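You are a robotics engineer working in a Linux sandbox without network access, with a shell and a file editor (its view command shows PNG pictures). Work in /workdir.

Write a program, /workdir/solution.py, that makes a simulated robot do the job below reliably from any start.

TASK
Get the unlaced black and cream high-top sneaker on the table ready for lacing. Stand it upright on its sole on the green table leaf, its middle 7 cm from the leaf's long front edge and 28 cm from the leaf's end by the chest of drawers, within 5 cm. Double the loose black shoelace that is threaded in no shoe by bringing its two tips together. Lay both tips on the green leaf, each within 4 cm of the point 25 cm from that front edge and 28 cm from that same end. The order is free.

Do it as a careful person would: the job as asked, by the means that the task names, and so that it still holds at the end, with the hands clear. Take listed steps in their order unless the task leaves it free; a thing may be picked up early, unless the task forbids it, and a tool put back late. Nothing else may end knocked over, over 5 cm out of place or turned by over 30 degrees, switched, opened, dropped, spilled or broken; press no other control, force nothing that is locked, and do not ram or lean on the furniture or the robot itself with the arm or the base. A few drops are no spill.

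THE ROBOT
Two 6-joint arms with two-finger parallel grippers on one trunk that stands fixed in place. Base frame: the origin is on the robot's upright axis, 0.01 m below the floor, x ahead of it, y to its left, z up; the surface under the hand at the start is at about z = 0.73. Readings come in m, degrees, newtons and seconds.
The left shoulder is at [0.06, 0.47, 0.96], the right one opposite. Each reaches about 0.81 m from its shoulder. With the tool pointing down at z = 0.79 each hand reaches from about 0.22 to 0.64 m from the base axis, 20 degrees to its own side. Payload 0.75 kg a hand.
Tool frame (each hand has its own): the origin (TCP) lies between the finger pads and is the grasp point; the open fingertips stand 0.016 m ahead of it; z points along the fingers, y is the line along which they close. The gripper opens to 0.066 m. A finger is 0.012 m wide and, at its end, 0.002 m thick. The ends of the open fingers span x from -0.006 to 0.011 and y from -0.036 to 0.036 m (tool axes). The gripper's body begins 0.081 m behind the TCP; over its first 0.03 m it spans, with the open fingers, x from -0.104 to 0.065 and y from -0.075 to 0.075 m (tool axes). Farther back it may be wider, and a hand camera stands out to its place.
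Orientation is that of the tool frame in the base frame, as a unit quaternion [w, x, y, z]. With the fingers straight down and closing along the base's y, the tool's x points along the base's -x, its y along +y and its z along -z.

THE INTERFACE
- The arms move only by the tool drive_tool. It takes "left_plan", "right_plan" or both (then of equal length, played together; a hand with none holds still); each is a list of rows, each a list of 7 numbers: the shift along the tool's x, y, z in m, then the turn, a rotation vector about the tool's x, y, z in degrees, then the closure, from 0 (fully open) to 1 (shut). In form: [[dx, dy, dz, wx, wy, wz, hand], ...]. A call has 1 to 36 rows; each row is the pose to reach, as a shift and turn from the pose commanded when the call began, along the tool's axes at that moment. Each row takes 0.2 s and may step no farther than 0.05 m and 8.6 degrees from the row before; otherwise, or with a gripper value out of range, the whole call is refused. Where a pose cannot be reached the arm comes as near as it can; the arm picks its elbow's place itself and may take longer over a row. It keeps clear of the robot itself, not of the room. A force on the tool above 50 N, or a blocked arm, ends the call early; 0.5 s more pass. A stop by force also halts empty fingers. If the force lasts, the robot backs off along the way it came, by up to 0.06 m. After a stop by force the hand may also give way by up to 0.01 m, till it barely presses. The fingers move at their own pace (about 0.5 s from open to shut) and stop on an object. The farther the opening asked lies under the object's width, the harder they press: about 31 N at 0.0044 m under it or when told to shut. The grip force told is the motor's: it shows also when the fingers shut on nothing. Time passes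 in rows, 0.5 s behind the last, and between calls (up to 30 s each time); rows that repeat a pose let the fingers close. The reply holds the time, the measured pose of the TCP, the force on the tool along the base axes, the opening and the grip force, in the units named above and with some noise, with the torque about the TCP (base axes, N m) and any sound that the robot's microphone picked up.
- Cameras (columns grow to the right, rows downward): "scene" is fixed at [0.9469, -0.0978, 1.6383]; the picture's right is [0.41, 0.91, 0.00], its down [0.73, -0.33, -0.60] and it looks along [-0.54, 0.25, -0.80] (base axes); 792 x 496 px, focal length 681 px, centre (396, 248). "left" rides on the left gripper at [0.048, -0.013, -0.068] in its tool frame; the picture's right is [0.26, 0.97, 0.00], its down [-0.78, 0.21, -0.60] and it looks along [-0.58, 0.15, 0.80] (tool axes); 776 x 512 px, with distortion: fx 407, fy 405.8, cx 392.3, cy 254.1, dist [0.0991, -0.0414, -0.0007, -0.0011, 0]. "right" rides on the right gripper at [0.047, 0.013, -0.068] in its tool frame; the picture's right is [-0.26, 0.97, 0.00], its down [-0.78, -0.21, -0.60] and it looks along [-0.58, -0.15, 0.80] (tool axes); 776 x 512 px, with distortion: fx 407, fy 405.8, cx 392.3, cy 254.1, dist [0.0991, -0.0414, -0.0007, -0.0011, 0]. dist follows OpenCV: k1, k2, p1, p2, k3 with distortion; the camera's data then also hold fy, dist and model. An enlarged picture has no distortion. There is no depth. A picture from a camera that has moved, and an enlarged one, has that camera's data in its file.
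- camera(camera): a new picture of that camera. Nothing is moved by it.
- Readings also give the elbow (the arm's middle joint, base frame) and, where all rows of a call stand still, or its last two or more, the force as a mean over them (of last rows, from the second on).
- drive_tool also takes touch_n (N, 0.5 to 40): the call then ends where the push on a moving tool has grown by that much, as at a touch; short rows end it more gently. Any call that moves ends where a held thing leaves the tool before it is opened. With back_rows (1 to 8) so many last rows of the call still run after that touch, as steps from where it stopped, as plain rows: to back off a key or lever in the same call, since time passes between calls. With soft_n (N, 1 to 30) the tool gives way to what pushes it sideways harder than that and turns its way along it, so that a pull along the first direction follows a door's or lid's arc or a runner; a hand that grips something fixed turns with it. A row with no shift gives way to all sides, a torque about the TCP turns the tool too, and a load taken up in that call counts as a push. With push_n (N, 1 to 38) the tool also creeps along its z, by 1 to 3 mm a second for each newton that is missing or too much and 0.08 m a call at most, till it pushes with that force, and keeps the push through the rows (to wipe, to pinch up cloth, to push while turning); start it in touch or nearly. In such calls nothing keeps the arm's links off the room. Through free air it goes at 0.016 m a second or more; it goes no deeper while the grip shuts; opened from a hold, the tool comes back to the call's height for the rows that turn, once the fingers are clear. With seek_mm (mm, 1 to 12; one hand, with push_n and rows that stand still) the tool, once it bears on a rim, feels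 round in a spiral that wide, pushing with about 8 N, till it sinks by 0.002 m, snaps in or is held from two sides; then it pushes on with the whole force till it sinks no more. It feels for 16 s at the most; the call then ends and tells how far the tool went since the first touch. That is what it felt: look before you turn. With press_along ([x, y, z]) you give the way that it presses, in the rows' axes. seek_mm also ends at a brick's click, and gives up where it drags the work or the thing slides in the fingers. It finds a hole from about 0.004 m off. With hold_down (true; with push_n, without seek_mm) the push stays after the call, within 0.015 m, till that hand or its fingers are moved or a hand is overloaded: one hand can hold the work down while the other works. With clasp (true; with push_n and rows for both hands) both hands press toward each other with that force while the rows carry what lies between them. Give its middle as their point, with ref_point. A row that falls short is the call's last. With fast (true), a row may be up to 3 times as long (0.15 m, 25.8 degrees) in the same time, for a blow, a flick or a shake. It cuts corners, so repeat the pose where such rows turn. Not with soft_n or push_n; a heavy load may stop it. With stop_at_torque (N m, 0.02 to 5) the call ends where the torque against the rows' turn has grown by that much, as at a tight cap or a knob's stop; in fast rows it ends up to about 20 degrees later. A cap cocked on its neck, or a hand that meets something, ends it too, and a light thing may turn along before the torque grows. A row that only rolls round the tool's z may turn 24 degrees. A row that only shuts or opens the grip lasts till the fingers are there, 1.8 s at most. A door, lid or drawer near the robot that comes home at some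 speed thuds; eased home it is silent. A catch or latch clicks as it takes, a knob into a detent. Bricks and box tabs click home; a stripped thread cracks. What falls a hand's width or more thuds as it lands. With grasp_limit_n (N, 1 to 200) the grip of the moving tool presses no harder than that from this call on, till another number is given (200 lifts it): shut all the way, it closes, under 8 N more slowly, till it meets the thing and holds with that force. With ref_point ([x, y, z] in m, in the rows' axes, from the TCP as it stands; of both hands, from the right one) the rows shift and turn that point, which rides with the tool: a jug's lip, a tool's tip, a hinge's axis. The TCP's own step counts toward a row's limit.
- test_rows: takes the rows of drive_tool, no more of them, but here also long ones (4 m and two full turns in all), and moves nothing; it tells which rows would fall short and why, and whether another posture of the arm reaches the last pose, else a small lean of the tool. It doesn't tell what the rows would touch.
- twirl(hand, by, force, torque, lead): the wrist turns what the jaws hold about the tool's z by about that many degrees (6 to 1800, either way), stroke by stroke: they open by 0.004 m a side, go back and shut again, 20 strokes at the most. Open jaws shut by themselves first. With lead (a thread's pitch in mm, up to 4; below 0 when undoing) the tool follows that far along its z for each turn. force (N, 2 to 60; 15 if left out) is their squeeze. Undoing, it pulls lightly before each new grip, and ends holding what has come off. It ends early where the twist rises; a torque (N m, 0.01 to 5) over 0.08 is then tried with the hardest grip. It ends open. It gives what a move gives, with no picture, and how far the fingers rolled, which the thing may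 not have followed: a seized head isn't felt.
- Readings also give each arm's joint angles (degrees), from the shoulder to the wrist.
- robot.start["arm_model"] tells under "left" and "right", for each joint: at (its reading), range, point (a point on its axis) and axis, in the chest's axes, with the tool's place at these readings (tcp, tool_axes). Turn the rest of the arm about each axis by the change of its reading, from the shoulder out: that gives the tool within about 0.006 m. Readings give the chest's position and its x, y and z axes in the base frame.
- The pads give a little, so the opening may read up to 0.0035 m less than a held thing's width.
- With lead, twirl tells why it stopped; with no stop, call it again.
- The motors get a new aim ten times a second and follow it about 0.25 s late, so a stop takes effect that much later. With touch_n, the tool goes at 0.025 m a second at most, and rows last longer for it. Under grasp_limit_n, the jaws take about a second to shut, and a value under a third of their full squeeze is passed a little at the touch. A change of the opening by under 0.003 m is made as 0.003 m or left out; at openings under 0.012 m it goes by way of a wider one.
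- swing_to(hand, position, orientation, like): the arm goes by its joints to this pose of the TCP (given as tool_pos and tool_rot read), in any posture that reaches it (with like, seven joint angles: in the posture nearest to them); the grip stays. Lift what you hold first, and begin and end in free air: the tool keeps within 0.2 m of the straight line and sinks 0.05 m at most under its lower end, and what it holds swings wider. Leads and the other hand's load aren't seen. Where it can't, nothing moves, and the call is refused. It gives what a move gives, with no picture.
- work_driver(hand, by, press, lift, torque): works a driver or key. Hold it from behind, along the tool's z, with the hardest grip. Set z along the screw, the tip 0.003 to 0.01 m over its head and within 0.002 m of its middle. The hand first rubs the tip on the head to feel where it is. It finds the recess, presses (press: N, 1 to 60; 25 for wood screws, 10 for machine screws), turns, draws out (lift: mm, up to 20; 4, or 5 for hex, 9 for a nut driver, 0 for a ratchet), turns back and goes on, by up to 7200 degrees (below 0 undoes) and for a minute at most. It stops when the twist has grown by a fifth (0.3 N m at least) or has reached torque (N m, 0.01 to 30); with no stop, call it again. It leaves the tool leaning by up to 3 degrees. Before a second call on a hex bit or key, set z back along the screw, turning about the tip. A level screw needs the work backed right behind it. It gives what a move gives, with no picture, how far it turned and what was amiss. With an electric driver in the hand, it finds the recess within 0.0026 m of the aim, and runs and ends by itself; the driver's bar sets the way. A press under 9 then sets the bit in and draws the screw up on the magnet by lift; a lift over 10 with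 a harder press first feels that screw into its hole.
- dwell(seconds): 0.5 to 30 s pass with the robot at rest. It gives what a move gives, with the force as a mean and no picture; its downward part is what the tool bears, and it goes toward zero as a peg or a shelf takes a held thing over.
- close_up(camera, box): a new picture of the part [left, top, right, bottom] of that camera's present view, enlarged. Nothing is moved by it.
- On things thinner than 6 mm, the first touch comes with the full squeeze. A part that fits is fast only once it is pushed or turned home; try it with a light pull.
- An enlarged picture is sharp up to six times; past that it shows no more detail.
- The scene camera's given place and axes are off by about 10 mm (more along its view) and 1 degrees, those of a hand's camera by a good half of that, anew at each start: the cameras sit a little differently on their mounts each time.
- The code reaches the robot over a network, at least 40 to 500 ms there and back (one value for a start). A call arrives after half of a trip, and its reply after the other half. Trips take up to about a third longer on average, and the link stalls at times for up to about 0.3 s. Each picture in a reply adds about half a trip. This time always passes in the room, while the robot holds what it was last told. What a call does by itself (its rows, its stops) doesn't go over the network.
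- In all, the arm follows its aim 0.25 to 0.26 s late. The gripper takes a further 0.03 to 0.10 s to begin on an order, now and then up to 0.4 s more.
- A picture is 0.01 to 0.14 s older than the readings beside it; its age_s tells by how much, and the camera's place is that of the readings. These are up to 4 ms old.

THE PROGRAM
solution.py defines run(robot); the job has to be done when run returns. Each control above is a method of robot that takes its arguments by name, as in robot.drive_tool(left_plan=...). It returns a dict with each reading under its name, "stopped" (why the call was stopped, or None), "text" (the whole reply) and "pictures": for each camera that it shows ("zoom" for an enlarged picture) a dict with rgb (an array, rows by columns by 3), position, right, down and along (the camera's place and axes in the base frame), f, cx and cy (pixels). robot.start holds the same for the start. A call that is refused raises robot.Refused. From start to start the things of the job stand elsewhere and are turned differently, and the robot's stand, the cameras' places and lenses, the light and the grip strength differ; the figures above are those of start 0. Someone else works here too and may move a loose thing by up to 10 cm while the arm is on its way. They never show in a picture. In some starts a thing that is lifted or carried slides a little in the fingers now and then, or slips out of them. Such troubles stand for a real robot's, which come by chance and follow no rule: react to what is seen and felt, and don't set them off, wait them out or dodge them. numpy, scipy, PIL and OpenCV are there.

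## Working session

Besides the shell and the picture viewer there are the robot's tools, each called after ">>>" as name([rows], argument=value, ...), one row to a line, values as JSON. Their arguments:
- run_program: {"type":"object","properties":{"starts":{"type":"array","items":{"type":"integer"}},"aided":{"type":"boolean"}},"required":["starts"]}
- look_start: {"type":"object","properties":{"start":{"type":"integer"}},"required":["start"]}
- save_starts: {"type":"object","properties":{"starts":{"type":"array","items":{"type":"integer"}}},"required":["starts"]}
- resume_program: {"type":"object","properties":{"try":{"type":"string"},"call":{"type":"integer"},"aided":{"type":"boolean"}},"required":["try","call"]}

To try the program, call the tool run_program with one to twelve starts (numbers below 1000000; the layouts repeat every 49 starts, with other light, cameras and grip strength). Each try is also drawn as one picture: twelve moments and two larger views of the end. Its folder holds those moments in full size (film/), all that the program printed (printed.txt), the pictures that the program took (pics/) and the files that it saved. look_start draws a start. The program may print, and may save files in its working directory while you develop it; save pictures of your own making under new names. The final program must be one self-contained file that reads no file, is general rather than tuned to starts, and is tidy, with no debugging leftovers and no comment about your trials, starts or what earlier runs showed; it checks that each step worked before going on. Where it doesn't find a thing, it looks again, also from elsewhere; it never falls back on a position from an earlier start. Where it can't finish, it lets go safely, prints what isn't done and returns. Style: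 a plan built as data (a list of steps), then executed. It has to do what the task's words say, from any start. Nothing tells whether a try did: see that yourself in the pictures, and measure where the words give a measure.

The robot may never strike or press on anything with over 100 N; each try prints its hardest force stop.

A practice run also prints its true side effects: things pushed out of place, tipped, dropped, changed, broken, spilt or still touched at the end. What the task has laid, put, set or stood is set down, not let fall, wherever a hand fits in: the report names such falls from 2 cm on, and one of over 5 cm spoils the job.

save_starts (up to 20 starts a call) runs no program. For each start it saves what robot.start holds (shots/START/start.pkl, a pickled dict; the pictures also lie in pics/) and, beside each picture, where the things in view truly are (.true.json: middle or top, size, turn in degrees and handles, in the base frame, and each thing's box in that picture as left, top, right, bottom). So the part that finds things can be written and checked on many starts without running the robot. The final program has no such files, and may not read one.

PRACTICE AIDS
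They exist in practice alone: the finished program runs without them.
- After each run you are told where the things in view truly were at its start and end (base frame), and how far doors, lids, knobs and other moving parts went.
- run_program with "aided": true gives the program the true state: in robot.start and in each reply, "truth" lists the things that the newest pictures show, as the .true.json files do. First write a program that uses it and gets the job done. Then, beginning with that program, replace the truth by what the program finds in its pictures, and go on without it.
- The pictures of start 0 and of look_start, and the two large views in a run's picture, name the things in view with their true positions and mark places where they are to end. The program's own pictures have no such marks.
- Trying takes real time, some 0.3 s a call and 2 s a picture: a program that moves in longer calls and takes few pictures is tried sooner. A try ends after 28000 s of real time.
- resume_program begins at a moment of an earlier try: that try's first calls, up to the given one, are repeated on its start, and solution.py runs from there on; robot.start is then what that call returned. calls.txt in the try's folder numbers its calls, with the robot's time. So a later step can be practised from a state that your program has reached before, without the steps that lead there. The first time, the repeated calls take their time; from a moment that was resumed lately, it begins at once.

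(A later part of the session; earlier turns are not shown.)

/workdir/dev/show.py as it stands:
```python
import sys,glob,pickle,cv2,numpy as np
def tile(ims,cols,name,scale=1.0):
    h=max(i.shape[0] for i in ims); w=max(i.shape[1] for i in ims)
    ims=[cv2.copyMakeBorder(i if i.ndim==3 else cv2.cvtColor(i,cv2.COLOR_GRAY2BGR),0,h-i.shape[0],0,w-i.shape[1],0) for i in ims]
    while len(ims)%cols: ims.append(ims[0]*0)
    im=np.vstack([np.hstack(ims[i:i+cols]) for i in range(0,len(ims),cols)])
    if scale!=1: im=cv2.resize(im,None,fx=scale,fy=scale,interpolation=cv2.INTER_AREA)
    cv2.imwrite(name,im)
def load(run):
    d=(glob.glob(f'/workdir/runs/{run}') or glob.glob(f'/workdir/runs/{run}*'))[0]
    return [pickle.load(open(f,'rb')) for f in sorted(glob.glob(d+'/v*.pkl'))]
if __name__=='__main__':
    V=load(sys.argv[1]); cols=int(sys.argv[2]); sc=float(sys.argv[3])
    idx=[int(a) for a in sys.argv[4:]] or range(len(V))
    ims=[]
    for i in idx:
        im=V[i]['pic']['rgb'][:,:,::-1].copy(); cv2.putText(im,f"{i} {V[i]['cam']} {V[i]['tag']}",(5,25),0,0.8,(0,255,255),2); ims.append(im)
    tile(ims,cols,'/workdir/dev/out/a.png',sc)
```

```bash
cd /workdir; cat src/p5_arm.py
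```

```text
# ---------------------------------------------------------------- moving

Pace = namedtuple("Pace", "shift turn joint")
BRISK, GENTLE, SLOW = Pace(0.035, rad(7), rad(7)), Pace(0.014, rad(5), rad(2.5)), Pace(0.007, rad(3), rad(1.5))
SHOULDER_SPRING = 155  # N m a radian


class Arm:
    """One arm. Every move is reckoned from the pose that was last read, which takes out the sag as it goes."""

    def __init__(self, robot, hand):
        self.robot, self.hand = robot, hand
        self.closure, self.grip_height, self.lead = 0.0, None, np.zeros(6)
        self.note(robot.start)
        self.first_picture = robot.start["pictures"][hand]
        self.mount = self.given_mount = inv(self.reading) @ camera_pose(self.first_picture)

    def note(self, reply):
        w, x, y, z = reply[self.hand + "_tool_rot"]
        self.reading = frame(Rotation.from_quat([x, y, z, w]).as_matrix(), reply[self.hand + "_tool_pos"])
        self.opening, self.force = reply[self.hand + "_opening"], np.array(reply[self.hand + "_force"])

    def send(self, rows):
        try:
            reply = self.robot.drive_tool(**{self.hand + "_plan": [[*map(float, row), self.closure] for row in rows]})
        except self.robot.Refused as refusal:
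            raise Setback(f"a move of the {self.hand} hand was refused: {refusal}") from refusal
        self.note(reply)
        if reply["stopped"]:
            self.lead = np.zeros(6)
            raise Setback(f"the {self.hand} hand was stopped: {reply['stopped']}")

    def paced(self, targets, pace):
        """Poses through the targets, no farther apart than the pace allows."""
        poses = [targets[0]]
        for first, last in zip(targets, targets[1:]):
            swing = abs(joints(self.hand, last) - joints(self.hand, first))[:3].max()
            steps = max(apart(first, last) / pace.shift, angle_between(first, last) / pace.turn, swing / pace.joint)
            poses += list(blend(first, last, np.linspace(0, 1, int(steps) + 2)[1:]))
        return np.array(poses)

    def command(self, aims, pace):
        """Move the command through the poses, of which the first is where it stands."""
        poses = self.paced(aims, pace)
        for first in range(0, len(poses) - 1, 20):
            steps = inv(poses[first]) @ poses[first + 1:first + 21]
            self.send(np.c_[place_of(steps), np.degrees(rotvec_of(steps))])

    def drive(self, readings, pace=BRISK, rest=0):
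        """Pass through the poses (base frame, as they are to read), and rest for some rows at the last.
        A joint that turns round first gets its play taken up."""
        wanted = joints(self.hand, self.paced([self.reading, *readings], pace))
        aims = [wanted[0] + self.lead]
        for before, after in zip(wanted, wanted[1:]):
            lead = np.clip(self.lead + 4 * (after - before), -play(after), play(after))
            aims += [before + lead] * int(abs(lead - self.lead).max() > rad(0.6)) + [after + lead]
            self.lead = lead
        self.command(tool_at(self.hand, np.array(aims + aims[-1:] * rest)), Pace(0.045, rad(8), rad(9)))

    def flex(self, height, weight):
        """Bring the hand to a height by the elbow alone. The shoulder stays where it is and is set to bear the weight."""
        for _ in range(3):
            angles, wrist = joints(self.hand, self.reading), to_wrist(self.hand, self.reading)
            unborne = np.cross(wrist, self.force + [0, 0, weight]) @ about_z(angles[0])[:, 1]
            eased = angles + self.lead + [0, unborne / SHOULDER_SPRING, 0, 0, 0, 0]
            bend = (self.reading[2, 3] - height) / (FOREARM * np.sin(angles[1] + angles[2]))
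            first, level, last = tool_at(self.hand, np.array([angles + self.lead, eased, eased + [0, 0, bend, 0, 0, 0]]))
            self.lead = eased - angles
            self.command([first, shifted(level, to_wrist(self.hand, last) - to_wrist(self.hand, level))], SLOW._replace(joint=rad(1)))
            self.lead = np.clip(self.lead, -play(angles), play(angles))
            if abs(self.reading[2, 3] - height) < 0.004:
                break

    def grip(self, opening):
        self.closure, self.grip_height = float(np.clip(1 - opening / OPEN, 0, 1)), self.reading[2, 3]
        self.send(np.zeros((3, 6)))

    def picture(self):
        """A picture, with the tool's reading at that moment."""
        picture = self.robot.camera(camera=self.hand)["pictures"][self.hand]
        return picture, camera_pose(picture) @ inv(self.given_mount)


def perch(hand, position, yaw, tilt, towards):
    """A pose in the base frame as given for the right hand, mirrored for the left."""
    side = 1 if hand == "right" else -1
    return frame(pointing(side * rad(yaw), rad(tilt), side * rad(towards)), np.array(position) * [1, side, 1])
```

```bash
cd /workdir; cat src/p6_job.py
```

```text
# ---------------------------------------------------------------- the job

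PARK = ((0.33, -0.36, 1.15), -135, 35, 25)
OUTLOOKS = [[((0.36, -0.13, 1.17), -115, 38, 45), ((0.42, -0.08, 1.17), -115, 52, 45)],
            [((0.42, -0.26, 1.13), -150, 30, 25), ((0.3, -0.15, 1.15), 0, 0, 0)],
            [((0.46, -0.16, 1.05), -80, 35, 50), ((0.44, -0.3, 1.05), -170, 20, 20)]]


class Job:
    def __init__(self, robot):
        self.arms = {hand: Arm(robot, hand) for hand in HANDS}
        self.atlas = self.shoe = None
        self.lace = np.zeros(AREA_POINTS.shape[:2], np.float32)
        self.leads, self.laid, self.checked = [], [], set()
        self.strength = SHOULDER_STRENGTH
        self.other_outlooks = cycle(OUTLOOKS[1:])

    # ---- moves

    def tool(self, arm):
        return self.atlas.true(arm.hand, arm.reading)

    def travel(self, arm, reading):
        """Through free air to a pose (base frame), no higher than it takes to stay clear of everything."""
        leaf = self.atlas.leaf if self.atlas else planar(0, 0, 0, 0.73)
        for height in (0, 0.08, 0.14, 0.2, 0.26) if self.shoe is not None else (0.28,):
            ends = np.array([within_reach(arm.hand, raised(pose, max(leaf[2, 3] + height - pose[2, 3], 0)))
                             for pose in (arm.reading, reading)])
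            first, last = joints(arm.hand, ends)
            way = tool_at(arm.hand, np.linspace(first, last, 2 + int(abs(last - first).max() / rad(12))))
            tools = inv(leaf) @ way
            room = np.minimum(clearance(tools, leaf, self.shoe, arm.opening), tools[:, 2, 3] - FINGERTIP)
            if room.min() > min(0.04, room[0] - 0.003, room[-1] - 0.003):
                break
        arm.drive([*way, reading], rest=2)

    def park(self, arm):
        if apart(arm.reading, perch(arm.hand, *PARK)) > 0.04:
            self.travel(arm, perch(arm.hand, *PARK))

    def take_turn(self, hand):
        """The arm that is to work, once the other is out of its way."""
        for other in HANDS:
            if other != hand:
                self.park(self.arms[other])
        return self.arms[hand]

    def hover(self, arm, tool):
        self.travel(arm, within_reach(arm.hand, self.atlas.reading(arm.hand, tool)))

    def reach(self, arm, tool, pace=GENTLE, slack=0.003, tries=3):
        """Straight to a pose, with corrections until the arm has got there."""
        reading = self.atlas.reading(arm.hand, tool)
        for _ in range(tries):
            arm.drive([reading], pace)
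            if apart(arm.reading, reading) < slack:
                break

    def touch_down(self, arm, tool):
        """Sink step by step to a pose and on from there, until something bears the hand so that it stays behind.
        The last step is then taken back."""
        aim, behind = self.atlas.reading(arm.hand, tool), 0
        while aim[2, 3] - arm.reading[2, 3] < 0.025:
            before, step = arm.reading[2, 3], np.clip(0.6 * (arm.reading[2, 3] - aim[2, 3]), 0.005, 0.012)
            lower = raised(aim, before - step - aim[2, 3])
            arm.drive([lower], SLOW)
            sunk = before - arm.reading[2, 3]
            behind = behind + step - sunk if sunk < 0.6 * step else 0
            if behind > (0.007 if arm.reading[2, 3] - aim[2, 3] < 0.008 else 0.018):
                return arm.command([lower, arm.reading], SLOW)
        raise Setback("the table was not felt")

    def withdraw(self, arm, way):
        for _ in range(2):
            start = arm.reading
            arm.drive([within_reach(arm.hand, raised(backed(start, 0.7 * way), 0.3 * way))], GENTLE)
            way -= apart(start, arm.reading)
            if way < 0.02:
                break

    def carry(self, arm, path, lift, holds):
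        """Lift what is pinched a little and take it along the path, feeling after every stretch that it is still there.
        The lift comes from the shoulder alone, which so takes up the load before the way begins."""
        outward = unit(to_wrist(arm.hand, arm.reading))
        top = shifted(arm.reading, lift * (np.array([0, 0, 1]) - outward[2] * outward))
        for _ in range(3):
            if top[2, 3] - arm.reading[2, 3] > 0.2 * lift:
                arm.drive([top], SLOW)
        for stretch in np.split(raised(path[1:], lift), [1, 2, 4, 6, 8, 10]):
            stretched = joints(arm.hand, arm.reading)[2] < rad(62)
            arm.drive([self.atlas.reading(arm.hand, tool) for tool in stretch], SLOW if stretched else GENTLE)
            if not holds():
                raise Setback("it slipped out of the fingers")

    def swing(self, arm, by):
        """Lift the sneaker, take it round the shoulder and set it down, with the arm stretched out all the while."""
        arm.flex(arm.grip_height + SHOE_LIFT, SHOE_WEIGHT)
        arm.drive(swung(arm.reading, SHOULDER[arm.hand], by * SHARES[1:]), GENTLE)
        arm.flex(arm.grip_height - 0.003, 0)

    def let_go(self):
        """After a setback: set down whatever is held, open, and rise clear of it."""
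        for arm in self.arms.values():
            if arm.closure == 1:
                with suppress(Setback):
                    if arm.opening > 0.0007:
                        self.touch_down(arm, raised(self.tool(arm), arm.grip_height - arm.reading[2, 3]))
                with suppress(Setback):
                    arm.grip(SHOE_OPENING if arm.opening > 0.006 else 0.015)
            if arm.closure:
                with suppress(Setback):
                    self.withdraw(arm, 0.09)
                    arm.grip(OPEN)

    # ---- looks

    def look(self, arm):
        picture, reading = arm.picture()
        view = View(picture, arm.mount, arm.opening)
        view.pose = self.atlas.learn_borders(Atlas.locator(arm.hand, reading), arm.mount, *border_rays(view))() @ arm.mount
        return view

    def outlooks(self, wider):
        """Each arm in turn at its places high over the table; a wider search looks from elsewhere as well."""
        places = OUTLOOKS[0] + (next(self.other_outlooks) if wider else [])
        for hand in sorted(HANDS, key=lambda hand: -apart(self.arms[hand].reading, perch(hand, *PARK))):
            arm = self.take_turn(hand)
            for place in places:
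                self.travel(arm, perch(hand, *place))
                yield arm

    def take_stock(self, views):
        """Find the sneaker, the lace and whatever may be a tip of it in views from high up."""
        shoe, fit, seen = find_shoe(views, np.arange(0.04, 0.56, 0.02), np.arange(0, 0.52, 0.02), rad(np.arange(0, 360, 15)))
        self.shoe = shoe if fit > 0.55 and seen > 0.05 else None
        inks = [ink_map(view, self.shoe) for view in views]
        self.lace = (np.sum([strands(ink) > 0.5 for ink in inks], 0) > 0).astype(np.float32)
        found = sorted((tip for ink in inks for tip in find_tips(ink)), key=lambda tip: -tip.score)
        leads = []
        while found:
            near = [tip for tip in found if apart(tip.pose, found[0].pose) < 0.04]
            found = [tip for tip in found if apart(tip.pose, near[0].pose) >= 0.04]
            leads.append(near[0]._replace(score=sum(tip.score * min(len(tip.course) / 12, 1) for tip in near)))
        self.leads = sorted((tip for tip in leads if tip.score > 0.2), key=lambda tip: -tip.score)[:4]

    def overview(self, wider=False):
        self.take_stock([self.look(arm) for arm in self.outlooks(wider)])
        self.checked.add("sneaker")

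    def survey(self):
        """Find the leaf, and learn from it how the cameras and the joints are off."""
        for arm in self.arms.values():
            arm.drive([within_reach(arm.hand, raised(arm.reading, max(1.08 - arm.reading[2, 3], 0)))])
        for wider in (False, True):
            shots = [(arm, *arm.picture()) for arm in self.outlooks(wider)]
            for arm in self.arms.values():
                arm.mount = fit_mount([arm.first_picture] + [picture for who, picture, _ in shots if who is arm], arm.given_mount)
            views = [View(picture, arm.mount) for arm, picture, _ in shots]
            borders = [border_rays(view) for view in views]
            leaf = rough_leaf([reading @ arm.mount for arm, _, reading in shots], borders)
            if leaf is not None:
                break
        else:
            raise Setback("the green leaf is not in sight")
        self.atlas = Atlas(leaf)
        tools = [self.atlas.learn_borders(Atlas.locator(arm.hand, reading), arm.mount, *rays)
                 for (arm, _, reading), rays in zip(shots, borders)]
        for view, tool, (arm, _, _) in zip(views, tools, shots):
            view.pose = tool() @ arm.mount
        self.take_stock(views)

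    def check_shoe(self, arm):
        """Look at the sneaker from close by, since it may have been moved. Gives how far its collar is from where it was."""
        x, y, yaw = *self.shoe[:2, 3], yaw_of(self.shoe)
        shoe, fit, seen = find_shoe([self.look(arm)], x + np.linspace(-0.03, 0.03, 7), y + np.linspace(-0.03, 0.03, 7),
                                    yaw + rad(np.linspace(-15, 15, 7)), self.shoe)
        moved = apart(shoe @ COLLAR, self.shoe @ COLLAR)
        if fit < 0.6 or seen < 0.03 or moved > 0.03:
            self.shoe = None
            raise Setback("the sneaker is not where it was")
        self.shoe = shoe
        return moved

    def close_tips(self, arm, tool, way=0.1):
        """The table's ink and the clear tips round the place where a tool touches it."""
        self.hover(arm, lookout(tool, way))
        ink = ink_map(self.look(arm), self.shoe)
        return ink, [tip for tip in find_tips(ink) if tip.score > 0.25]

    # ---- the sneaker

    def stand_shoe(self):
        self.checked.clear()
        for wider in (False, True):
            if self.shoe is None:
                self.overview(wider)
        if self.shoe is None:
            raise Setback("the sneaker is not to be seen upright on the table")
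        if self.shoe_stands():
            return
        for _ in range(2):
            plan = plan_shoe(self.atlas.leaf, self.shoe, self.lace, self.strength)
            arm, grip = self.take_turn(plan.hand), inv(self.shoe) @ plan.path[0]
            self.hover(arm, backed(plan.path[0], 0.14))
            if self.check_shoe(arm) < 0.015:
                break
        self.reach(arm, backed(self.shoe @ grip, 0.07), slack=0.01)
        self.check_shoe(arm)
        arm.grip(SHOE_OPENING)
        self.reach(arm, backed(self.shoe @ grip, 0.05), slack=0.005, tries=2)
        for way in (0.035, 0.017, 0):
            self.reach(arm, backed(self.shoe @ grip, way), SLOW, slack=0.007, tries=2)
            if apart(self.tool(arm), backed(self.shoe @ grip, way)) > 0.012:
                self.shoe = None
                raise Setback("a finger did not get into the sneaker")
        self.shoe = None
        arm.grip(0)
        if not 0.005 < arm.opening < 0.038:
            raise Setback("the collar is not between the fingers")
        if plan.swing:
            self.swing(arm, plan.swing)
        else:
            pinch = self.tool(arm)
            try:
                self.carry(arm, plan.path, SHOE_LIFT, lambda: arm.opening > 0.004)
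            except Setback:
                self.strength -= 0.5 * (arm.opening > 0.004)
                raise
            self.touch_down(arm, raised(plan.path[-1], pinch[2, 3] - plan.path[-1, 2, 3]))
        arm.grip(SHOE_OPENING)
        self.withdraw(arm, 0.09)
        arm.grip(OPEN)
        self.overview()

    def shoe_stands(self):
        return self.shoe is not None and norm(self.shoe[:2, 3] - SHOE_GOAL) < 0.04 and self.shoe[0, 3] > 0.052

    # ---- the lace

    def is_laid(self, tip):
        return any(apart(tip.pose, other.pose) < 0.01 for other in self.laid)

    def plan_for(self, tip, earlier=None):
        return plan_tip(self.atlas.leaf, self.shoe, tip.pose, goal_for(tip, self.laid).pose, earlier)

    def home_in(self, tip):
        """Bring a hand over what may be a tip until it lies as expected. Gives it and the plan for it, or None if it is no tip."""
        for way in (0.1, 0.1, 0.1, 0.05, 0.05):
            plan = self.plan_for(tip)
            _, seen = self.close_tips(self.take_turn(plan.hand), plan.path[0], way)
            seen = [other for other in seen if not self.is_laid(other)]
            if not seen:
                return None
            tip = min(seen, key=lambda other: apart(other.pose, tip.pose) - 0.1 * other.score)
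            better = self.plan_for(tip, plan)
            if better.hand == plan.hand and alike(better.path[0], plan.path[0]):
                return tip, better
        return None

    def next_tip(self):
        for wider in (None, False, True):
            if wider is not None:
                self.overview(wider)
            while self.leads:
                lead = self.leads.pop(0)
                with suppress(OutOfReach):
                    found = None if self.is_laid(lead) else self.home_in(lead)
                    if found:
                        return found
        raise Setback("no further lace tip is to be seen within reach")

    def lay_tip(self):
        tip, plan = self.next_tip()
        arm, goal = self.arms[plan.hand], goal_for(tip, self.laid)
        self.leads = [tip] + [lead for lead in self.leads if apart(lead.pose, tip.pose) > 0.04]
        self.checked.clear()
        arm.grip(TIP_OPENING)
        self.reach(arm, raised(plan.path[0], 0.025))
        self.touch_down(arm, plan.path[0])
        self.atlas.learn(Atlas.locator(arm.hand, arm.reading),
                         lambda tool: np.array([apply(tool, finger_points(TIP_OPENING))[:, 2].min() / 0.002]))
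        arm.grip(0)
        if not 0.0007 < arm.opening < 0.005:
            raise Setback("the aglet is not between the fingers")
        self.leads.pop(0)
        self.carry(arm, plan.path, TIP_LIFT, lambda: arm.opening > 0.0005)
        self.touch_down(arm, plan.path[-1])
        arm.grip(0.012)
        self.withdraw(arm, 0.05)
        arm.grip(OPEN)
        self.sort_tips(plan, self.laid + [goal])

    def sort_tips(self, plan, expected):
        """See which of the tips at the end of a way may stay; the others are to be moved. Tips that touch show no free ends."""
        ink, seen = self.close_tips(self.take_turn(plan.hand), plan.path[-1])
        for tip in seen[:len(expected)]:
            expected.pop(np.argmin([norm(tip.course[:5] - other.course[:5]) for other in expected]))
        tips = sorted(seen + [tip for tip in expected if still_black(ink, tip)], key=off_goal)
        self.laid = [tip for tip in tips[:2] if off_goal(tip) < 0.027 and apart(tip.pose, tips[0].pose) < 0.032]
        self.leads = [tip for tip in seen if not self.is_laid(tip)] + self.leads
        self.checked.add("tips")

    def check_tips(self):
        self.sort_tips(plan_tip(self.atlas.leaf, self.shoe, self.laid[0].pose, self.laid[0].pose), list(self.laid))

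    # ---- the end

    def clear_hands(self):
        for arm in self.arms.values():
            self.park(arm)

    def hands_clear(self):
        return all(apart(arm.reading, perch(hand, *PARK)) < 0.05 for hand, arm in self.arms.items())


Step = namedtuple("Step", "name act done tries")
PLAN = [
    Step("find the green leaf", Job.survey, lambda job: job.atlas is not None, 2),
    Step("stand the sneaker at its place", Job.stand_shoe, Job.shoe_stands, 8),
    Step("lay one lace tip at its place", Job.lay_tip, lambda job: len(job.laid) >= 1, 7),
    Step("lay the other tip beside it", Job.lay_tip, lambda job: len(job.laid) == 2, 7),
    Step("see that both tips lie there", Job.check_tips, lambda job: "tips" in job.checked, 4),
    Step("see that the sneaker still stands there", Job.overview, lambda job: "sneaker" in job.checked, 4),
    Step("take the hands clear", Job.clear_hands, Job.hands_clear, 3),
]


def run(robot):
    """Always work on the first step that does not hold, so that what has come undone is done again."""
    job, tried = Job(robot), Counter()
    while True:
        undone = [step for step in PLAN if not step.done(job)]
        if not undone or tried[undone[0].name] == undone[0].tries:
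            break
        tried[undone[0].name] += 1
        try:
            undone[0].act(job)
        except Setback as setback:
            print(f"{undone[0].name}: {setback}")
            job.let_go()
    with suppress(Setback):
        job.clear_hands()
    print("Not done: " + "; ".join(step.name for step in undone) if undone else "Done.")
```

```bash
cd /workdir/dev; cat stub.py; echo ------; cat wrap.py; echo ------; cat rep.py; echo -----; cat d.sh; echo ----; cat ed.py; echo; cat k1.py; ls ../runs | tail -30
```

```text
import sys; sys.path.insert(0,'/workdir/dev')
from wrap import run
------
import sys,pickle,time,functools,traceback
sys.path.insert(0,'/workdir/dev')
import numpy as np, cv2
import sol
from sol import *
np.set_printoptions(precision=3,suppress=True,linewidth=220)
def pack(r):
    r=dict(r); r.pop('text',None)
    if r.get('pictures'): r['pictures']={k:{**p,'rgb':cv2.imencode('.png',p['rgb'])[1]} for k,p in r['pictures'].items()}
    return r
def unpack(r):
    r=dict(r)
    if r.get('pictures'): r['pictures']={k:{**p,'rgb':cv2.imdecode(p['rgb'],1)} for k,p in r['pictures'].items()}
    return r
class Log:
    def __init__(s,robot,out=None):
        s.r=robot; s.start=robot.start; s.Refused=robot.Refused; s.log=[('start',{},pack(robot.start))]; s.things={}; s.tips=[]; s.last={}; s.out=out or open('diag.txt','w'); s.see(robot.start); s.npic=0; s.views=[]; s.job=None; s.close=0; s.keep=False
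    def see(s,r):
        s.last.update(r)
        if r.get('pictures'):
            s.fresh=r.get('truth') or []
            for t in s.fresh: s.things[t['name']]=t
    def __getattr__(s,name):
        def call(**kw):
            r=getattr(s.r,name)(**kw); s.log.append((name,kw,pack(r))); s.see(r); s.npic+=name=='camera'; return r
        return call
    def say(s,*a): print(f"[{len(s.log)-1} {s.last['time_s']:.0f}s p{s.npic}]",*a,file=s.out,flush=True)
    def leaf(s):
        L=s.things['table front leaf']; a=np.radians(L['yaw']); u=-np.array([np.cos(a),np.sin(a)])
        if u[1]<0: u=-u
        v=np.array([u[1],-u[0]]); o=np.array(L['top'][:2])-u*L['size'][0]/2-v*L['size'][1]/2
        return planar(o[0],o[1],np.arctan2(v[1],v[0]),L['top'][2])
    def true(s,name):
        if 'table front leaf' not in s.things: return []
        return [(inv(s.leaf())@planar(*t['centre'][:2],rad(t['yaw']),t['centre'][2]),t['tilt']) for t in s.fresh if t['name']==name]
def P(T): return 'None' if T is None else f"({T[0,3]*1000:.0f},{T[1,3]*1000:.0f},{T[2,3]*1000:.0f}|{np.degrees(yaw_of(T)):.0f})"
def after(owner,name,f):
    g=getattr(owner,name); g=getattr(g,'orig',g)
    def w(*a,**k):
        try: r=g(*a,**k)
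        except Setback as e: R.say(name,'SETBACK',str(e)[:70]); raise
        f(r,*a,**k); return r
    w.orig=g; setattr(owner,name,w)
def tilt(T): return round(np.degrees(np.arccos(min(1,-T[2,2]))))
def hook(log):
    global R; R=log
    tr=lambda n:' '.join(P(T)+f't{t}' for T,t in R.true(n))
    def looked(v,job,arm): R.job=job; v.rgb=R.last['pictures'][arm.hand]['rgb']; v.n=R.npic; v.hand=arm.hand; v.true_shoe=R.true('high-top sneaker'); v.true_tips=R.true('lace tip'); v.shoe=job.shoe; R.views.append(v) if R.keep else None
    after(Job,'look',looked)
    def stock(r,job,views):
        R.job=job
        R.say('stock shoe',P(job.shoe),'true',tr('high-top sneaker'),'leads',' '.join(P(t.pose)+f'{t.score:.1f}' for t in job.leads),'true',tr('lace tip'))
    after(Job,'take_stock',stock)
    after(sol,'find_shoe',lambda r,*a,**k:R.say('  find_shoe',P(r[0]),f'fit {r[1]:.2f} seen {r[2]:.4f}','true',tr('high-top sneaker')))
    after(sol,'find_tips',lambda r,*a,**k:R.say('  tips',' '.join(P(t.pose)+f'{t.score:.2f}/{len(t.course)}' for t in r[:5]),'true',tr('lace tip')) if getattr(R,'close',0) else None)
    g=getattr(Job.close_tips,'orig',Job.close_tips)
    def ct(*a,**k):
        R.close=1; r=g(*a,**k); R.close=0; return r
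    ct.orig=g; Job.close_tips=ct
    for n in ('plan_shoe','plan_tip'): after(sol,n,lambda r,*a,n=n,**k:R.say(n,r.hand,f'{r.cost:.1f}',P(r.path[0]),tilt(r.path[0]),'->',P(r.path[-1]),tilt(r.path[-1])))
    after(sol,'goal_for',lambda r,*a:setattr(R,'goal',r.pose))
    after(Job,'sort_tips',lambda r,job,*a,**k:R.say('sorted goal',P(getattr(R,'goal',None)),'laid',*[P(t.pose) for t in job.laid],'leads',*[P(t.pose) for t in job.leads]))
    F=lambda arm:np.array(R.last[arm.hand+'_force']).round()
    after(Job,'touch_down',lambda r,job,arm,tool,*a,**k:R.say('touch',P(job.tool(arm)),'aim',P(tool),F(arm)))
    after(Job,'carry',lambda r,job,arm,*a,**k:R.say('carried',P(job.tool(arm)),arm.opening))
    after(Arm,'grip',lambda r,arm,o,*a,**k:R.say('grip',arm.hand,o,'->',arm.opening,P(R.job.tool(arm)) if R.job else '',F(arm)) if o==0 else None)
    def peek(tag,arm):
        if arm.opening>0.006 and R.things: R.r.camera and R.see(R.r.camera(camera='scene')); R.say('   peek',tag,tr('high-top sneaker'),f'o{arm.opening*1000:.1f}')
    def gripped(r,arm,o,*a,**k):
        if o==0: R.say('grip',arm.hand,arm.opening,P(R.job.tool(arm)),F(arm)); peek('pinch',arm)
    after(Arm,'grip',gripped)
    after(Job,'carry',lambda r,job,arm,*a,**k:(R.say('carried',P(job.tool(arm)),arm.opening),peek('carried',arm)))
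    after(Arm,'flex',lambda r,arm,h,w:(R.say('flex',f'{1000*(arm.reading[2,3]-h):.0f}',F(arm),np.degrees(joints(arm.hand,arm.reading)[2]).round()),peek('flex',arm)))
    def driven(r,arm,readings,pace=None,rest=0):
        print(f"{len(R.log)-1} {arm.hand[0]} err",((place_of(arm.reading)-place_of(readings[-1]))*1000).round(),'F',round(norm(F(arm))),'z',round(1000*R.job.tool(arm)[2,3]) if R.job else '','elb',round(np.degrees(joints(arm.hand,arm.reading)[2])),f'o{arm.opening*1000:.1f}',sys._getframe(2).f_code.co_name,file=R.moves,flush=True)
    R.moves=open('moves.txt','w'); after(Arm,'drive',driven)
    sol.print=lambda *a:(R.say('PRINT',str(a[0])[:110]),print(str(a[0])[:60]))
def run(robot,main=None):
    log=Log(robot); hook(log); t=time.time()
    try:
        (main or sol.run)(log)
        if log.things:
            log.camera(camera='scene'); log.say('END shoe',*[P(T)+f't{t}' for T,t in log.true('high-top sneaker')],'tips',*[P(T) for T,t in log.true('lace tip')],f'real {time.time()-t:.0f} cpu {time.process_time():.0f}')
    finally: pickle.dump(log.log,open('log.pkl','wb'))
class Replay:
    class Refused(Exception): pass
    class End(Exception): pass
    def __init__(s,run):
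        s.log=pickle.load(open(f'/workdir/runs/{run}/log.pkl','rb')); s.start=unpack(s.log[0][2]); s.i=0
    def __getattr__(s,name):
        def call(**kw):
            s.i+=1
            if s.i>=len(s.log) or s.log[s.i][0]!=name: raise Replay.End(f'{s.i} {name}')
            return unpack(s.log[s.i][2])
        return call
------
import sys,glob,re
for d in sorted(sum([glob.glob(f'/workdir/runs/{a}*/') for a in sys.argv[1:]],[]),key=lambda d:(d.split('/')[-2][:3],int(d.split('start')[-1][:-1]))):
    out=d.split('/')[-2].replace('_start',':')
    for l in open(d+'diag.txt'):
        t,l=l.strip().split('] ',1); l=l.strip(); w=l.split()
        if w[0]=='plan_shoe': out+=f" |{w[1][0]}{float(w[2]):.0f} t{w[4]}"
        elif w[0]=='peek' and len(w)>3: m=re.match(r'\((.*),(.*),(.*)\|(.*)\)t(.*)',w[2]); out+=f" {w[1][0]}[{m[4]} t{m[5]} {w[3][:3]}]"
        elif w[0]=='PRINT' and w[1]!='Done.': out+=' !'+t.split()[0][1:]+l.split(':',1)[1][:34]+('..'+l[-22:] if 'stopped' in l else '')
        elif w[0]=='grip' and w[1]!='SETBACK' and float(w[2])<0.006: out+=f' g{float(w[2])*1000:.1f}'
        elif w[0]=='END': out+=' END '+t.split()[1]+' '+re.sub(r' real.*','',l[9:])
    print(out)
-----
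#!/bin/bash
# d.sh RUN from to
awk -v a=$2 -v b=$3 '{n=substr($1,2)+0; if(n>=a&&n<=b) print}' /workdir/runs/$1/diag.txt | grep -v "find_shoe\|carried\|touch (" | sed 's/,0|/|/g; s/ [0-9]*s p/ p/' | cut -c1-${4:-200}
----
import glob
def path(f): return glob.glob(f'/workdir/src/{f}*.py')[0]
def sub(f,a,b):
    p=path(f); s=open(p).read(); assert s.count(a)==1,(f,a,s.count(a)); open(p,'w').write(s.replace(a,b))
def between(f,a,b,new):
    p=path(f); s=open(p).read(); assert s.count(a)==1,(f,a,s.count(a)); i=s.index(a); j=s.index(b,i+len(a)); open(p,'w').write(s[:i]+new+s[j:])

from sol import *
import sol,pickle,glob,sys,time
from show import tile
def mk(d):
    l=d['lens']; rgb=cv2.imdecode(d['png'],1)
    v=View(dict(rgb=rgb,f=l.focal[0],fy=l.focal[1],cx=l.centre[0],cy=l.centre[1],dist=l.distortion),d['mount']); v.rgb=rgb; v.pose=d['pose']; v.tag=d['tag']; v.true=d['true']; v.tips=d['tips']; return v
def run_views(run):
    last=None
    for d in pickle.load(open(f'/tmp/tv/{run}.pkl','rb')):
        if d['true'] is None: d['true']=last
        last=d['true']; yield d
def get(tag):
    for d in run_views(tag.split(':')[0]):
        if d['tag']==tag: return mk(d)
def top(v): return cv2.remap(v.rgb[:,:,::-1].copy(),v.pixels(AREA_POINTS).astype(np.float32),None,cv2.INTER_LINEAR)
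def crop(im,c,r=35,k=4):
    x,y=cells(np.array(c)); return cv2.resize(cv2.getRectSubPix(im,(2*r+1,2*r+1),(float(x),float(y))),None,fx=k,fy=k,interpolation=cv2.INTER_NEAREST)
def inkim(ink): g=(255*(1-np.clip(np.nan_to_num(ink),0,1))).astype(np.uint8); im=cv2.merge([g,g,g]); im[np.isnan(ink)]=(150,80,0); return im
def pair(v,c,ink=None,r=35,k=3,txt=''):
    ink=ink_map(v,v.true) if ink is None else ink
    a=crop((255*(top(v)/255.)**0.6).astype(np.uint8),c,r,k); cv2.putText(a,v.tag.replace('_start',' ')+txt,(2,12),0,0.4,(0,0,255),1)
    return np.vstack([a,crop(inkim(ink),c,r,k)])
def P(T): return f"({T[0,3]*1000:.0f},{T[1,3]*1000:.0f}|{np.degrees(yaw_of(T)):.0f})"
if __name__=='__main__':
    c=[float(a)/1000 for a in sys.argv[1].split(',')]; ims=[]
    for a in sys.argv[2:]:
        run,ns=a.split(':')
        for n in ns.split(','):
            v=get(f'{run}:{n}')
            if v: ims.append(pair(v,c))
    tile(ims,min(7,len(ims)),'out/a.png')
021_start20
021_start22
021_start28
021_start30
021_start41
021_start48
021_start5
021_start6
022_start1
023_start1
023_start10
023_start18
023_start24
023_start28
023_start35
023_start41
023_start48
024_start48
025_start17
025_start2
025_start21
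025_start3
025_start32
025_start33
025_start36
025_start4
025_start45
025_start47
025_start7
025_start9
```

```bash
cd /workdir/dev; python3 rep.py 025; ./d.sh 025_start33 0 400 230
```

```text
025:2 |r6 t24 p[-177 t0 o16] c[83 t6 o15] g1.6 g1.6 END 228s (89,276,75|83)t0 tips (247,288,1|-119) (267,281,1|105)
025:3 |r1 t5 p[81 t0 o29] c[83 t1 o28] g1.4 g1.8 END 266s (72,288,75|85)t0 tips (244,291,2|-108) (237,273,1|24)
025:4 |r2 t13 p[96 t0 o25] c[78 t9 o20] g1.7 g1.7 END 240s (83,271,75|68)t0 tips (241,283,2|-65) (250,270,2|47)
025:7 |r18 t48 p[-102 t1 o17] f[-101 t0 o17] f[-82 t2 o16] |l0 t5 p[-86 t0 o29] c[-91 t0 o29] g2.0 g2.0 END 291s (75,285,75|-91)t0 tips (249,289,1|-166) (267,274,1|45)
025:9 |r9 t18 p[-58 t0 o15] f[-56 t2 o14] f[-41 t4 o14] |l0 t5 p[-41 t1 o27] c[-89 t3 o25] g1.7 g1.7 g1.7 g1.7 g1.7 g1.7 g1.7 !295 lay one lace tip at its place; la END 448s (71,276,76|-90)t0 tips (229,254,2|174)
025:17 |l14 t42 p[77 t1 o16] f[77 t1 o16] f[53 t2 o16] |r0 t5 p[56 t1 o22] c[89 t2 o22] g1.8 g1.6 END 370s (77,282,75|90)t0 tips (252,291,1|-0) (251,272,1|-174)
025:21 |l3 t13 p[-85 t3 o32] c[-86 t3 o26] g1.7 g1.8 END 264s (81,286,76|-89)t0 tips (249,288,2|-117) (237,273,2|128)
025:32 |l8 t13 !17 the sneaker is not where it was |l8 t13 !31 the sneaker is not where it was |l8 t13 !45 the sneaker is not where it was |l8 t13 !61 the sneaker is not where it was |l8 t13 !75 the sneaker is not where it was |l8 t13 !89 the sneaker is not where it was |l8 t13 !103 the sneaker is not where it was |l8 t13 !117 the sneaker is not where it was !119 stand the sneaker at its place; l END 322s (332,256,76|-118)t0 tips (304,517,1|85) (272,18,1|67)
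025:33 |l8 t24 p[-34 t0 o13] f[-34 t0 o13] f[-46 t1 o13] |r2 t19 p[-38 t0 o13] c[-82 t10 o12] g1.9 g0.0 !131 the aglet is not between the fing g1.6 !209 no further lace tip is to be seen !242 no further lace tip is to be seen !282 no further lace tip is to be seen !315 no further lace tip is to be seen !355 no further lace tip is to be seen !357 lay the other tip beside it; take END 835s (73,285,78|-81)t1 tips (257,290,2|123) (227,277,2|97)
025:36 |r18 t48 p[-158 t1 o18] f[-158 t0 o18] f[-141 t0 o18] |l0 t5 p[-148 t0 o25] c[-96 t1 o25] g1.7 g2.0 END 313s (69,283,76|-97)t0 tips (251,288,1|-36) (252,274,1|169)
025:45 |r6 t5 p[79 t2 o28] f[79 t1 o28] f[96 t2 o28] |l3 t13 p[95 t1 o11] c[87 t1 o10] g2.0 !130 the left hand was stopped: stoppe.. the force on the tool g2.0 !213 no further lace tip is to be seen !255 no further lace tip is to be seen !296 no further lace tip is to be seen !337 no further lace tip is to be seen !393 no further lace tip is to be seen !446 no further lace tip is to be seen !488 no further lace tip is to be seen !490 lay the other tip beside it; take END 1267s (92,276,76|88)t0 tips (250,290,2|-86) (232,245,4|87)
025:47 |r6 t18 p[98 t0 o36] c[87 t6 o25] g1.6 !99 the right hand was stopped: stopp.. the force on the tool !111 the right hand was stopped: stopp.. the force on the tool g1.9 END 312s (100,292,75|82)t0 tips (248,290,1|-7) (270,292,3|-48)
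[14 p4] stock shoe (335,226|-31) true (333,226,76|-32)t0 leads (182,33|-74)1.1 (243,523|53)1.1 true (243,523,2|56)t1 (180,33,2|-76)t1
[14 p4] plan_shoe left 7.9 (291,292,123|-34) 24 -> (184,211,123|-46) 24
[26 p6] grip left 0.0131 (289,290,123|-36) [-18.  20.   2.]
[26 p6]    peek pinch (332,227,76|-34)t0 o13.1
[28 p6] flex 3 [-18.  23.  -8.] 32.0
[28 p6]    peek flex (333,221,109|-34)t0 o13.1
[32 p6] flex 5 [ 14. -25.   3.] 40.0
[32 p6]    peek flex (209,136,80|-46)t1 o13.1
[47 p10] stock shoe (213,138|-40) true (210,140,79|-41)t0 leads (243,523|54)1.2 (182,35|-74)0.7 true (243,523,2|56)t1 (180,33,2|-74)t1
[47 p10] plan_shoe right 1.8 (125,166,122|138) 19 -> (31,365,122|88) 19
[57 p12] grip right 0.0134 (124,168,123|138) [8. 6. 6.]
[57 p12]    peek pinch (208,140,79|-38)t0 o13.4
[85 p16] stock shoe (72,286|-81) true (73,285,78|-81)t1 leads (243,523|54)1.1 (104,124|-14)0.9 true (243,523,2|56)t1 (102,123,2|-13)t0
[85 p16] plan_tip left 0.2 (244,524,16|-126) 0 -> (248,291,17|107) 12
[87 p17]   tips (243,523|56)0.74/23 true (243,523,2|56)t1 (102,123,2|-13)t0
[87 p17] plan_tip left 3.1 (244,524,16|-124) 0 -> (247,299,14|-41) 36
[97 p17] grip left 0.0019 (247,521,15|-124) [-14.   7.  11.]
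[116 p18]   tips (258,290|124)0.80/15 true (256,291,2|123)t2 (102,123,2|-13)t0
[116 p18] sorted goal (250,289|148) laid (258,290|124) leads (104,124|-14)
[116 p18] plan_tip right 11.0 (110,117,15|136) 32 -> (241,271,17|-167) 18
[121 p19]   tips (104,125|-13)0.56/13 true (256,291,2|123)t2 (102,123,2|-13)t0
[121 p19] plan_tip right 11.1 (110,117,15|137) 32 -> (239,273,17|-167) 18
[131 p19] grip right 0.0 (111,119,15|137) [-3. -5. 15.]
[131 p19] PRINT lay the other tip beside it: the aglet is not between the fingers
[134 p19] plan_tip right 11.1 (110,117,15|137) 32 -> (239,273,17|-167) 18
[136 p20]   tips (95,113|-33)0.49/12 true (257,290,2|123)t2 (93,111,2|-32)t0
[136 p20] plan_tip right 6.9 (99,107,15|132) 24 -> (241,271,16|-174) 18
[145 p20] grip right 0.0016 (99,107,16|133) [-13. -12.  15.]
[164 p21]   tips (259,288|124)0.69/50 true (257,290,2|123)t2 (227,277,2|97)t12
[164 p21] sorted goal (242,276|7) laid (259,288|124) leads
[174 p25] stock shoe (72,286|-81) true (73,285,78|-81)t1 leads (258,291|126)1.0 (157,287|-65)0.2 true (257,290,2|123)t2 (227,277,2|97)t12
[174 p25] plan_tip right 9.2 (161,285,18|-69) 33 -> (241,279,17|-50) 18
[179 p26]   tips (258,290|123)0.83/12 true (257,290,2|123)t2 (227,277,2|97)t12
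[209 p34] stock shoe (72,285|-80) true (73,285,78|-81)t1 leads (258,290|125)2.9 true (257,290,2|123)t2 (227,277,2|97)t12
[209 p34] PRINT lay the other tip beside it: no further lace tip is to be seen within reach
[219 p38] stock shoe (72,286|-80) true (73,285,78|-81)t1 leads (258,290|124)0.8 true (257,290,2|123)t2 (227,277,2|97)t12
[242 p46] stock shoe (72,285|-81) true (73,285,78|-81)t1 leads (259,289|123)3.0 true (257,290,2|123)t2 (227,277,2|97)t12
[242 p46] PRINT lay the other tip beside it: no further lace tip is to be seen within reach
[254 p50] stock shoe (72,286|-80) true (73,285,78|-81)t1 leads (258,289|124)0.9 true (257,290,2|123)t2 (227,277,2|97)t12
[282 p58] stock shoe (72,286|-80) true (73,285,78|-81)t1 leads (258,290|124)2.2 true (257,290,2|123)t2 (227,277,2|97)t12
[282 p58] PRINT lay the other tip beside it: no further lace tip is to be seen within reach
[292 p62] stock shoe (72,286|-80) true (73,285,78|-81)t1 leads (259,289|124)1.1 true (257,290,2|123)t2 (227,277,2|97)t12
[315 p70] stock shoe (72,285|-81) true (73,285,78|-81)t1 leads (258,290|124)3.4 true (257,290,2|123)t2 (227,277,2|97)t12
[315 p70] PRINT lay the other tip beside it: no further lace tip is to be seen within reach
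[327 p74] stock shoe (72,286|-81) true (73,285,78|-81)t1 leads (258,291|124)1.3 true (257,290,2|123)t2 (227,277,2|97)t12
[355 p82] stock shoe (72,286|-81) true (73,285,78|-81)t1 leads (258,290|125)3.3 true (257,290,2|123)t2 (227,277,2|97)t12
[355 p82] PRINT lay the other tip beside it: no further lace tip is to be seen within reach
[357 p82] PRINT Not done: lay the other tip beside it; take the hands clear
[358 p83] END shoe (73,285,78|-81)t1 tips (257,290,2|123) (227,277,2|97) real 972 cpu 100
```

```bash
cd /workdir/dev; ./d.sh 025_start45 60 400 230; cat k0.py; cat v1.py; ls ../runs/025_start33
```

```text
[86 p16] stock shoe (91,278|87) true (92,276,76|88)t0 leads (263,34|34)1.3 (245,579|-122)1.1 (6,4|-74)0.9 true (245,569,3|-125)t7 (261,33,2|34)t2
[86 p16] plan_tip right 0.5 (264,35,16|-146) 0 -> (250,267,17|-135) 18
[89 p17]   tips (263,35|36)0.67/12 true (261,33,2|34)t2
[89 p17] plan_tip right 0.6 (263,35,16|-144) 0 -> (249,267,18|-116) 18
[98 p17] grip right 0.002 (261,41,16|-143) [-16.  -7.  12.]
[117 p18]   tips  true (232,245,4|87)t6
[117 p18] sorted goal (250,271|64) laid leads (245,579|-122) (6,4|-74)
[117 p18] plan_tip left 0.3 (245,578,16|58) 0 -> (250,288,16|115) 0
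[123 p19]   tips (245,574|-123)0.68/16 true (245,569,3|-125)t7 (232,245,4|87)t6
[123 p19] plan_tip left 0.0 (244,573,16|57) 0 -> (250,288,16|87) 0
[130 p19] drive SETBACK the left hand was stopped: stopped in row 1 (left hand): the force on 
[130 p19] touch_down SETBACK the left hand was stopped: stopped in row 1 (left hand): the force on 
[130 p19] PRINT lay one lace tip at its place: the left hand was stopped: stopped in row 1 (left hand): the force on the tool 
[132 p19] plan_tip left 0.0 (244,573,16|57) 0 -> (250,288,16|87) 0
[134 p20]   tips (245,574|-123)0.70/16 true (245,569,3|-125)t7 (232,245,4|87)t6
[134 p20] plan_tip left 0.0 (245,573,16|57) 0 -> (250,288,16|86) 0
[144 p20] grip left 0.002 (247,572,16|57) [-14.   7.  26.]
[163 p21]   tips (250,293|-87)0.83/13 true (250,290,2|-86)t7 (232,245,4|87)t6
[163 p21] sorted goal (250,289|-94) laid (250,293|-87) leads (6,4|-74)
[163 p21] plan_tip SETBACK a lace tip is out of reach
[173 p25] stock shoe (92,278|87) true (92,276,76|88)t0 leads (251,293|-85)1.1 (233,247|-90)0.3 true (250,290,2|-86)t7 (232,245,4|87)t6
[173 p25] plan_tip left 2.3 (235,252,16|-90) 7 -> (238,289,16|-92) 0
[177 p26]   tips (250,295|-86)0.82/28 true (250,290,2|-86)t7 (232,245,4|87)t6
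[205 p34] stock shoe (92,278|88) true (92,276,76|88)t0 leads (251,294|-89)3.0 (293,271|85)0.2 (233,217|96)0.2 true (250,290,2|-86)t7 (232,245,4|87)t6
[205 p34] plan_tip left 0.0 (293,266,16|85) 0 -> (268,279,16|108) 0
[210 p35]   tips (250,294|-84)0.76/6 true (250,290,2|-86)t7 (232,245,4|87)t6
[210 p35] plan_tip left 1.7 (234,220,16|-99) 8 -> (238,285,16|-96) 0
[213 p36]   tips (250,295|-86)0.54/50 true (250,290,2|-86)t7 (232,245,4|87)t6
[213 p36] PRINT lay the other tip beside it: no further lace tip is to be seen within reach
[222 p40] stock shoe (92,277|87) true (92,276,76|88)t0 leads (251,294|-84)1.3 (5,7|-69)0.7 (233,247|-96)0.3 true (250,290,2|-86)t7 (232,245,4|87)t6
[222 p40] plan_tip SETBACK a lace tip is out of reach
[222 p40] plan_tip left 1.4 (234,252,16|-96) 0 -> (238,289,16|-94) 0
[226 p41]   tips (250,296|-87)0.85/29 true (250,290,2|-86)t7 (232,245,4|87)t6
[249 p49] stock shoe (91,277|87) true (92,276,76|88)t0 leads (251,293|-84)2.5 (233,246|-89)0.6 true (250,290,2|-86)t7 (232,245,4|87)t6
[249 p49] plan_tip left 2.7 (235,245,16|91) 7 -> (238,283,16|92) 0
[255 p50]   tips (250,292|-85)0.85/5 true (250,290,2|-86)t7 (232,245,4|87)t6
[255 p50] PRINT lay the other tip beside it: no further lace tip is to be seen within reach
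[266 p54] stock shoe (92,278|87) true (92,276,76|88)t0 leads (251,293|-86)1.4 true (250,290,2|-86)t7 (232,245,4|87)t6
[294 p62] stock shoe (92,278|87) true (92,276,76|88)t0 leads (251,294|-84)2.9 (6,7|-71)0.3 (232,217|98)0.2 true (250,290,2|-86)t7 (232,245,4|87)t6
[294 p62] plan_tip SETBACK a lace tip is out of reach
[294 p62] plan_tip left 1.8 (233,220,16|-97) 8 -> (238,285,16|-94) 0
[296 p63]   tips (251,296|-86)0.84/50 true (250,290,2|-86)t7 (232,245,4|87)t6
[296 p63] PRINT lay the other tip beside it: no further lace tip is to be seen within reach
[305 p67] stock shoe (92,278|87) true (92,276,76|88)t0 leads (251,293|-87)1.4 (233,247|-88)0.6 (6,7|-74)0.4 true (250,290,2|-86)t7 (232,245,4|87)t6
[305 p67] plan_tip left 2.8 (235,246,16|92) 7 -> (238,283,16|92) 0
[309 p68]   tips (250,293|-88)0.82/6 true (250,290,2|-86)t7 (232,245,4|87)t6
[309 p68] plan_tip SETBACK a lace tip is out of reach
[334 p76] stock shoe (92,277|87) true (92,276,76|88)t0 leads (251,293|-87)2.3 (17,8|-32)0.4 true (250,290,2|-86)t7 (232,245,4|87)t6
[334 p76] plan_tip right 12.5 (28,9,14|178) 40 -> (254,267,17|-158) 18
[337 p77]   tips  true (250,290,2|-86)t7 (232,245,4|87)t6
[337 p77] PRINT lay the other tip beside it: no further lace tip is to be seen within reach
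[347 p81] stock shoe (92,277|87) true (92,276,76|88)t0 leads (251,293|-86)1.3 (233,247|-92)1.0 (18,7|-27)0.2 true (250,290,2|-86)t7 (232,245,4|87)t6
[347 p81] plan_tip left 2.3 (233,252,16|-92) 0 -> (238,289,16|-98) 0
[349 p82]   tips (251,297|-86)0.83/50 true (250,290,2|-86)t7 (232,245,4|87)t6
[349 p82] plan_tip right 13.3 (29,9,14|-177) 40 -> (258,267,16|-169) 18
[354 p83]   tips (9,2|-63)0.17/29 true (250,290,2|-86)t7 (232,245,4|87)t6
[383 p91] stock shoe (92,278|88) true (92,276,76|88)t0 leads (251,294|-84)2.8 (233,247|-92)0.8 (263,425|-61)0.3 (20,6|-25)0.2 true (250,290,2|-86)t7 (232,245,4|87)t6
[383 p91] plan_tip left 2.3 (233,252,16|-92) 0 -> (238,289,16|-98) 0
[385 p92]   tips (250,294|-87)0.79/45 true (250,290,2|-86)t7 (232,245,4|87)t6
[385 p92] plan_tip left 1.1 (264,424,16|119) 0 -> (238,283,16|74) 0
[388 p93]   tips  true (250,290,2|-86)t7 (232,245,4|87)t6
[388 p93] plan_tip right 10.4 (31,5,14|170) 40 -> (258,268,17|-154) 18
[393 p94]   tips  true (250,290,2|-86)t7
[393 p94] PRINT lay the other tip beside it: no further lace tip is to be seen within reach
# collect views with true tips
from v2 import *
import glob,u1
from multiprocessing import Pool
def one(run):
    out=[]
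    try:
        for v in views_of(run)[0]:
            tips=[(T,t) for T,t in v.tips]
            if any(apart(o['pose'],v.pose)<0.015 and angle_between(o['pose'],v.pose)<0.15 and len(o['tips'])==len(tips) and all(apart(a[0],b[0])<0.002 for a,b in zip(o['tips'],tips)) for o in out): continue
            out.append(dict(tag=f'{run}:{v.n}',png=cv2.imencode('.png',v.rgb)[1],lens=v.lens,pose=v.pose,true=v.true,mount=v.mount,hand=v.hand,tips=tips))
    except Exception as e: print(run,repr(e))
    pickle.dump(out,open(f'/tmp/tv/{run}.pkl','wb')); return len(out)
if __name__=='__main__':
    os.makedirs('/tmp/tv',exist_ok=True)
    runs=[f.split('/')[-2] for f in sorted(glob.glob('/workdir/runs/0*/log.pkl'))]
    runs=[r for r in runs if r>='011' and not os.path.exists(f'/tmp/tv/{r}.pkl')]
    print(Pool(2).map(one,runs))
import sys,pickle,cv2,numpy as np
from wrap import unpack
from show import tile
run=sys.argv[1]; cols=int(sys.argv[2]); sc=float(sys.argv[3]); want=[int(a) for a in sys.argv[4:]]
log=pickle.load(open(f'/workdir/runs/{run}/log.pkl','rb')); n=0; ims=[]
for i,(name,kw,r) in enumerate(log):
    if name=='camera':
        n+=1
        if n in want or not want:
            im=unpack(r)['pictures'][kw['camera']]['rgb'][:,:,::-1].copy(); cv2.putText(im,f"p{n} c{i} {kw['camera']}",(5,25),0,0.8,(0,255,255),2); ims.append(im)
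tile(ims,cols,'/workdir/dev/out/a.png',sc)
calls.txt
diag.txt
film
film.png
log.pkl
moves.txt
pics
printed.txt
solution.py
```

```bash
cd /workdir/dev; python3 v1.py 025_start33 2 0.9 18 21 26 22; cp out/a.png out/b.png; python3 v1.py 025_start45 2 0.9 17 18 21 26
```

```text
(no output)
```

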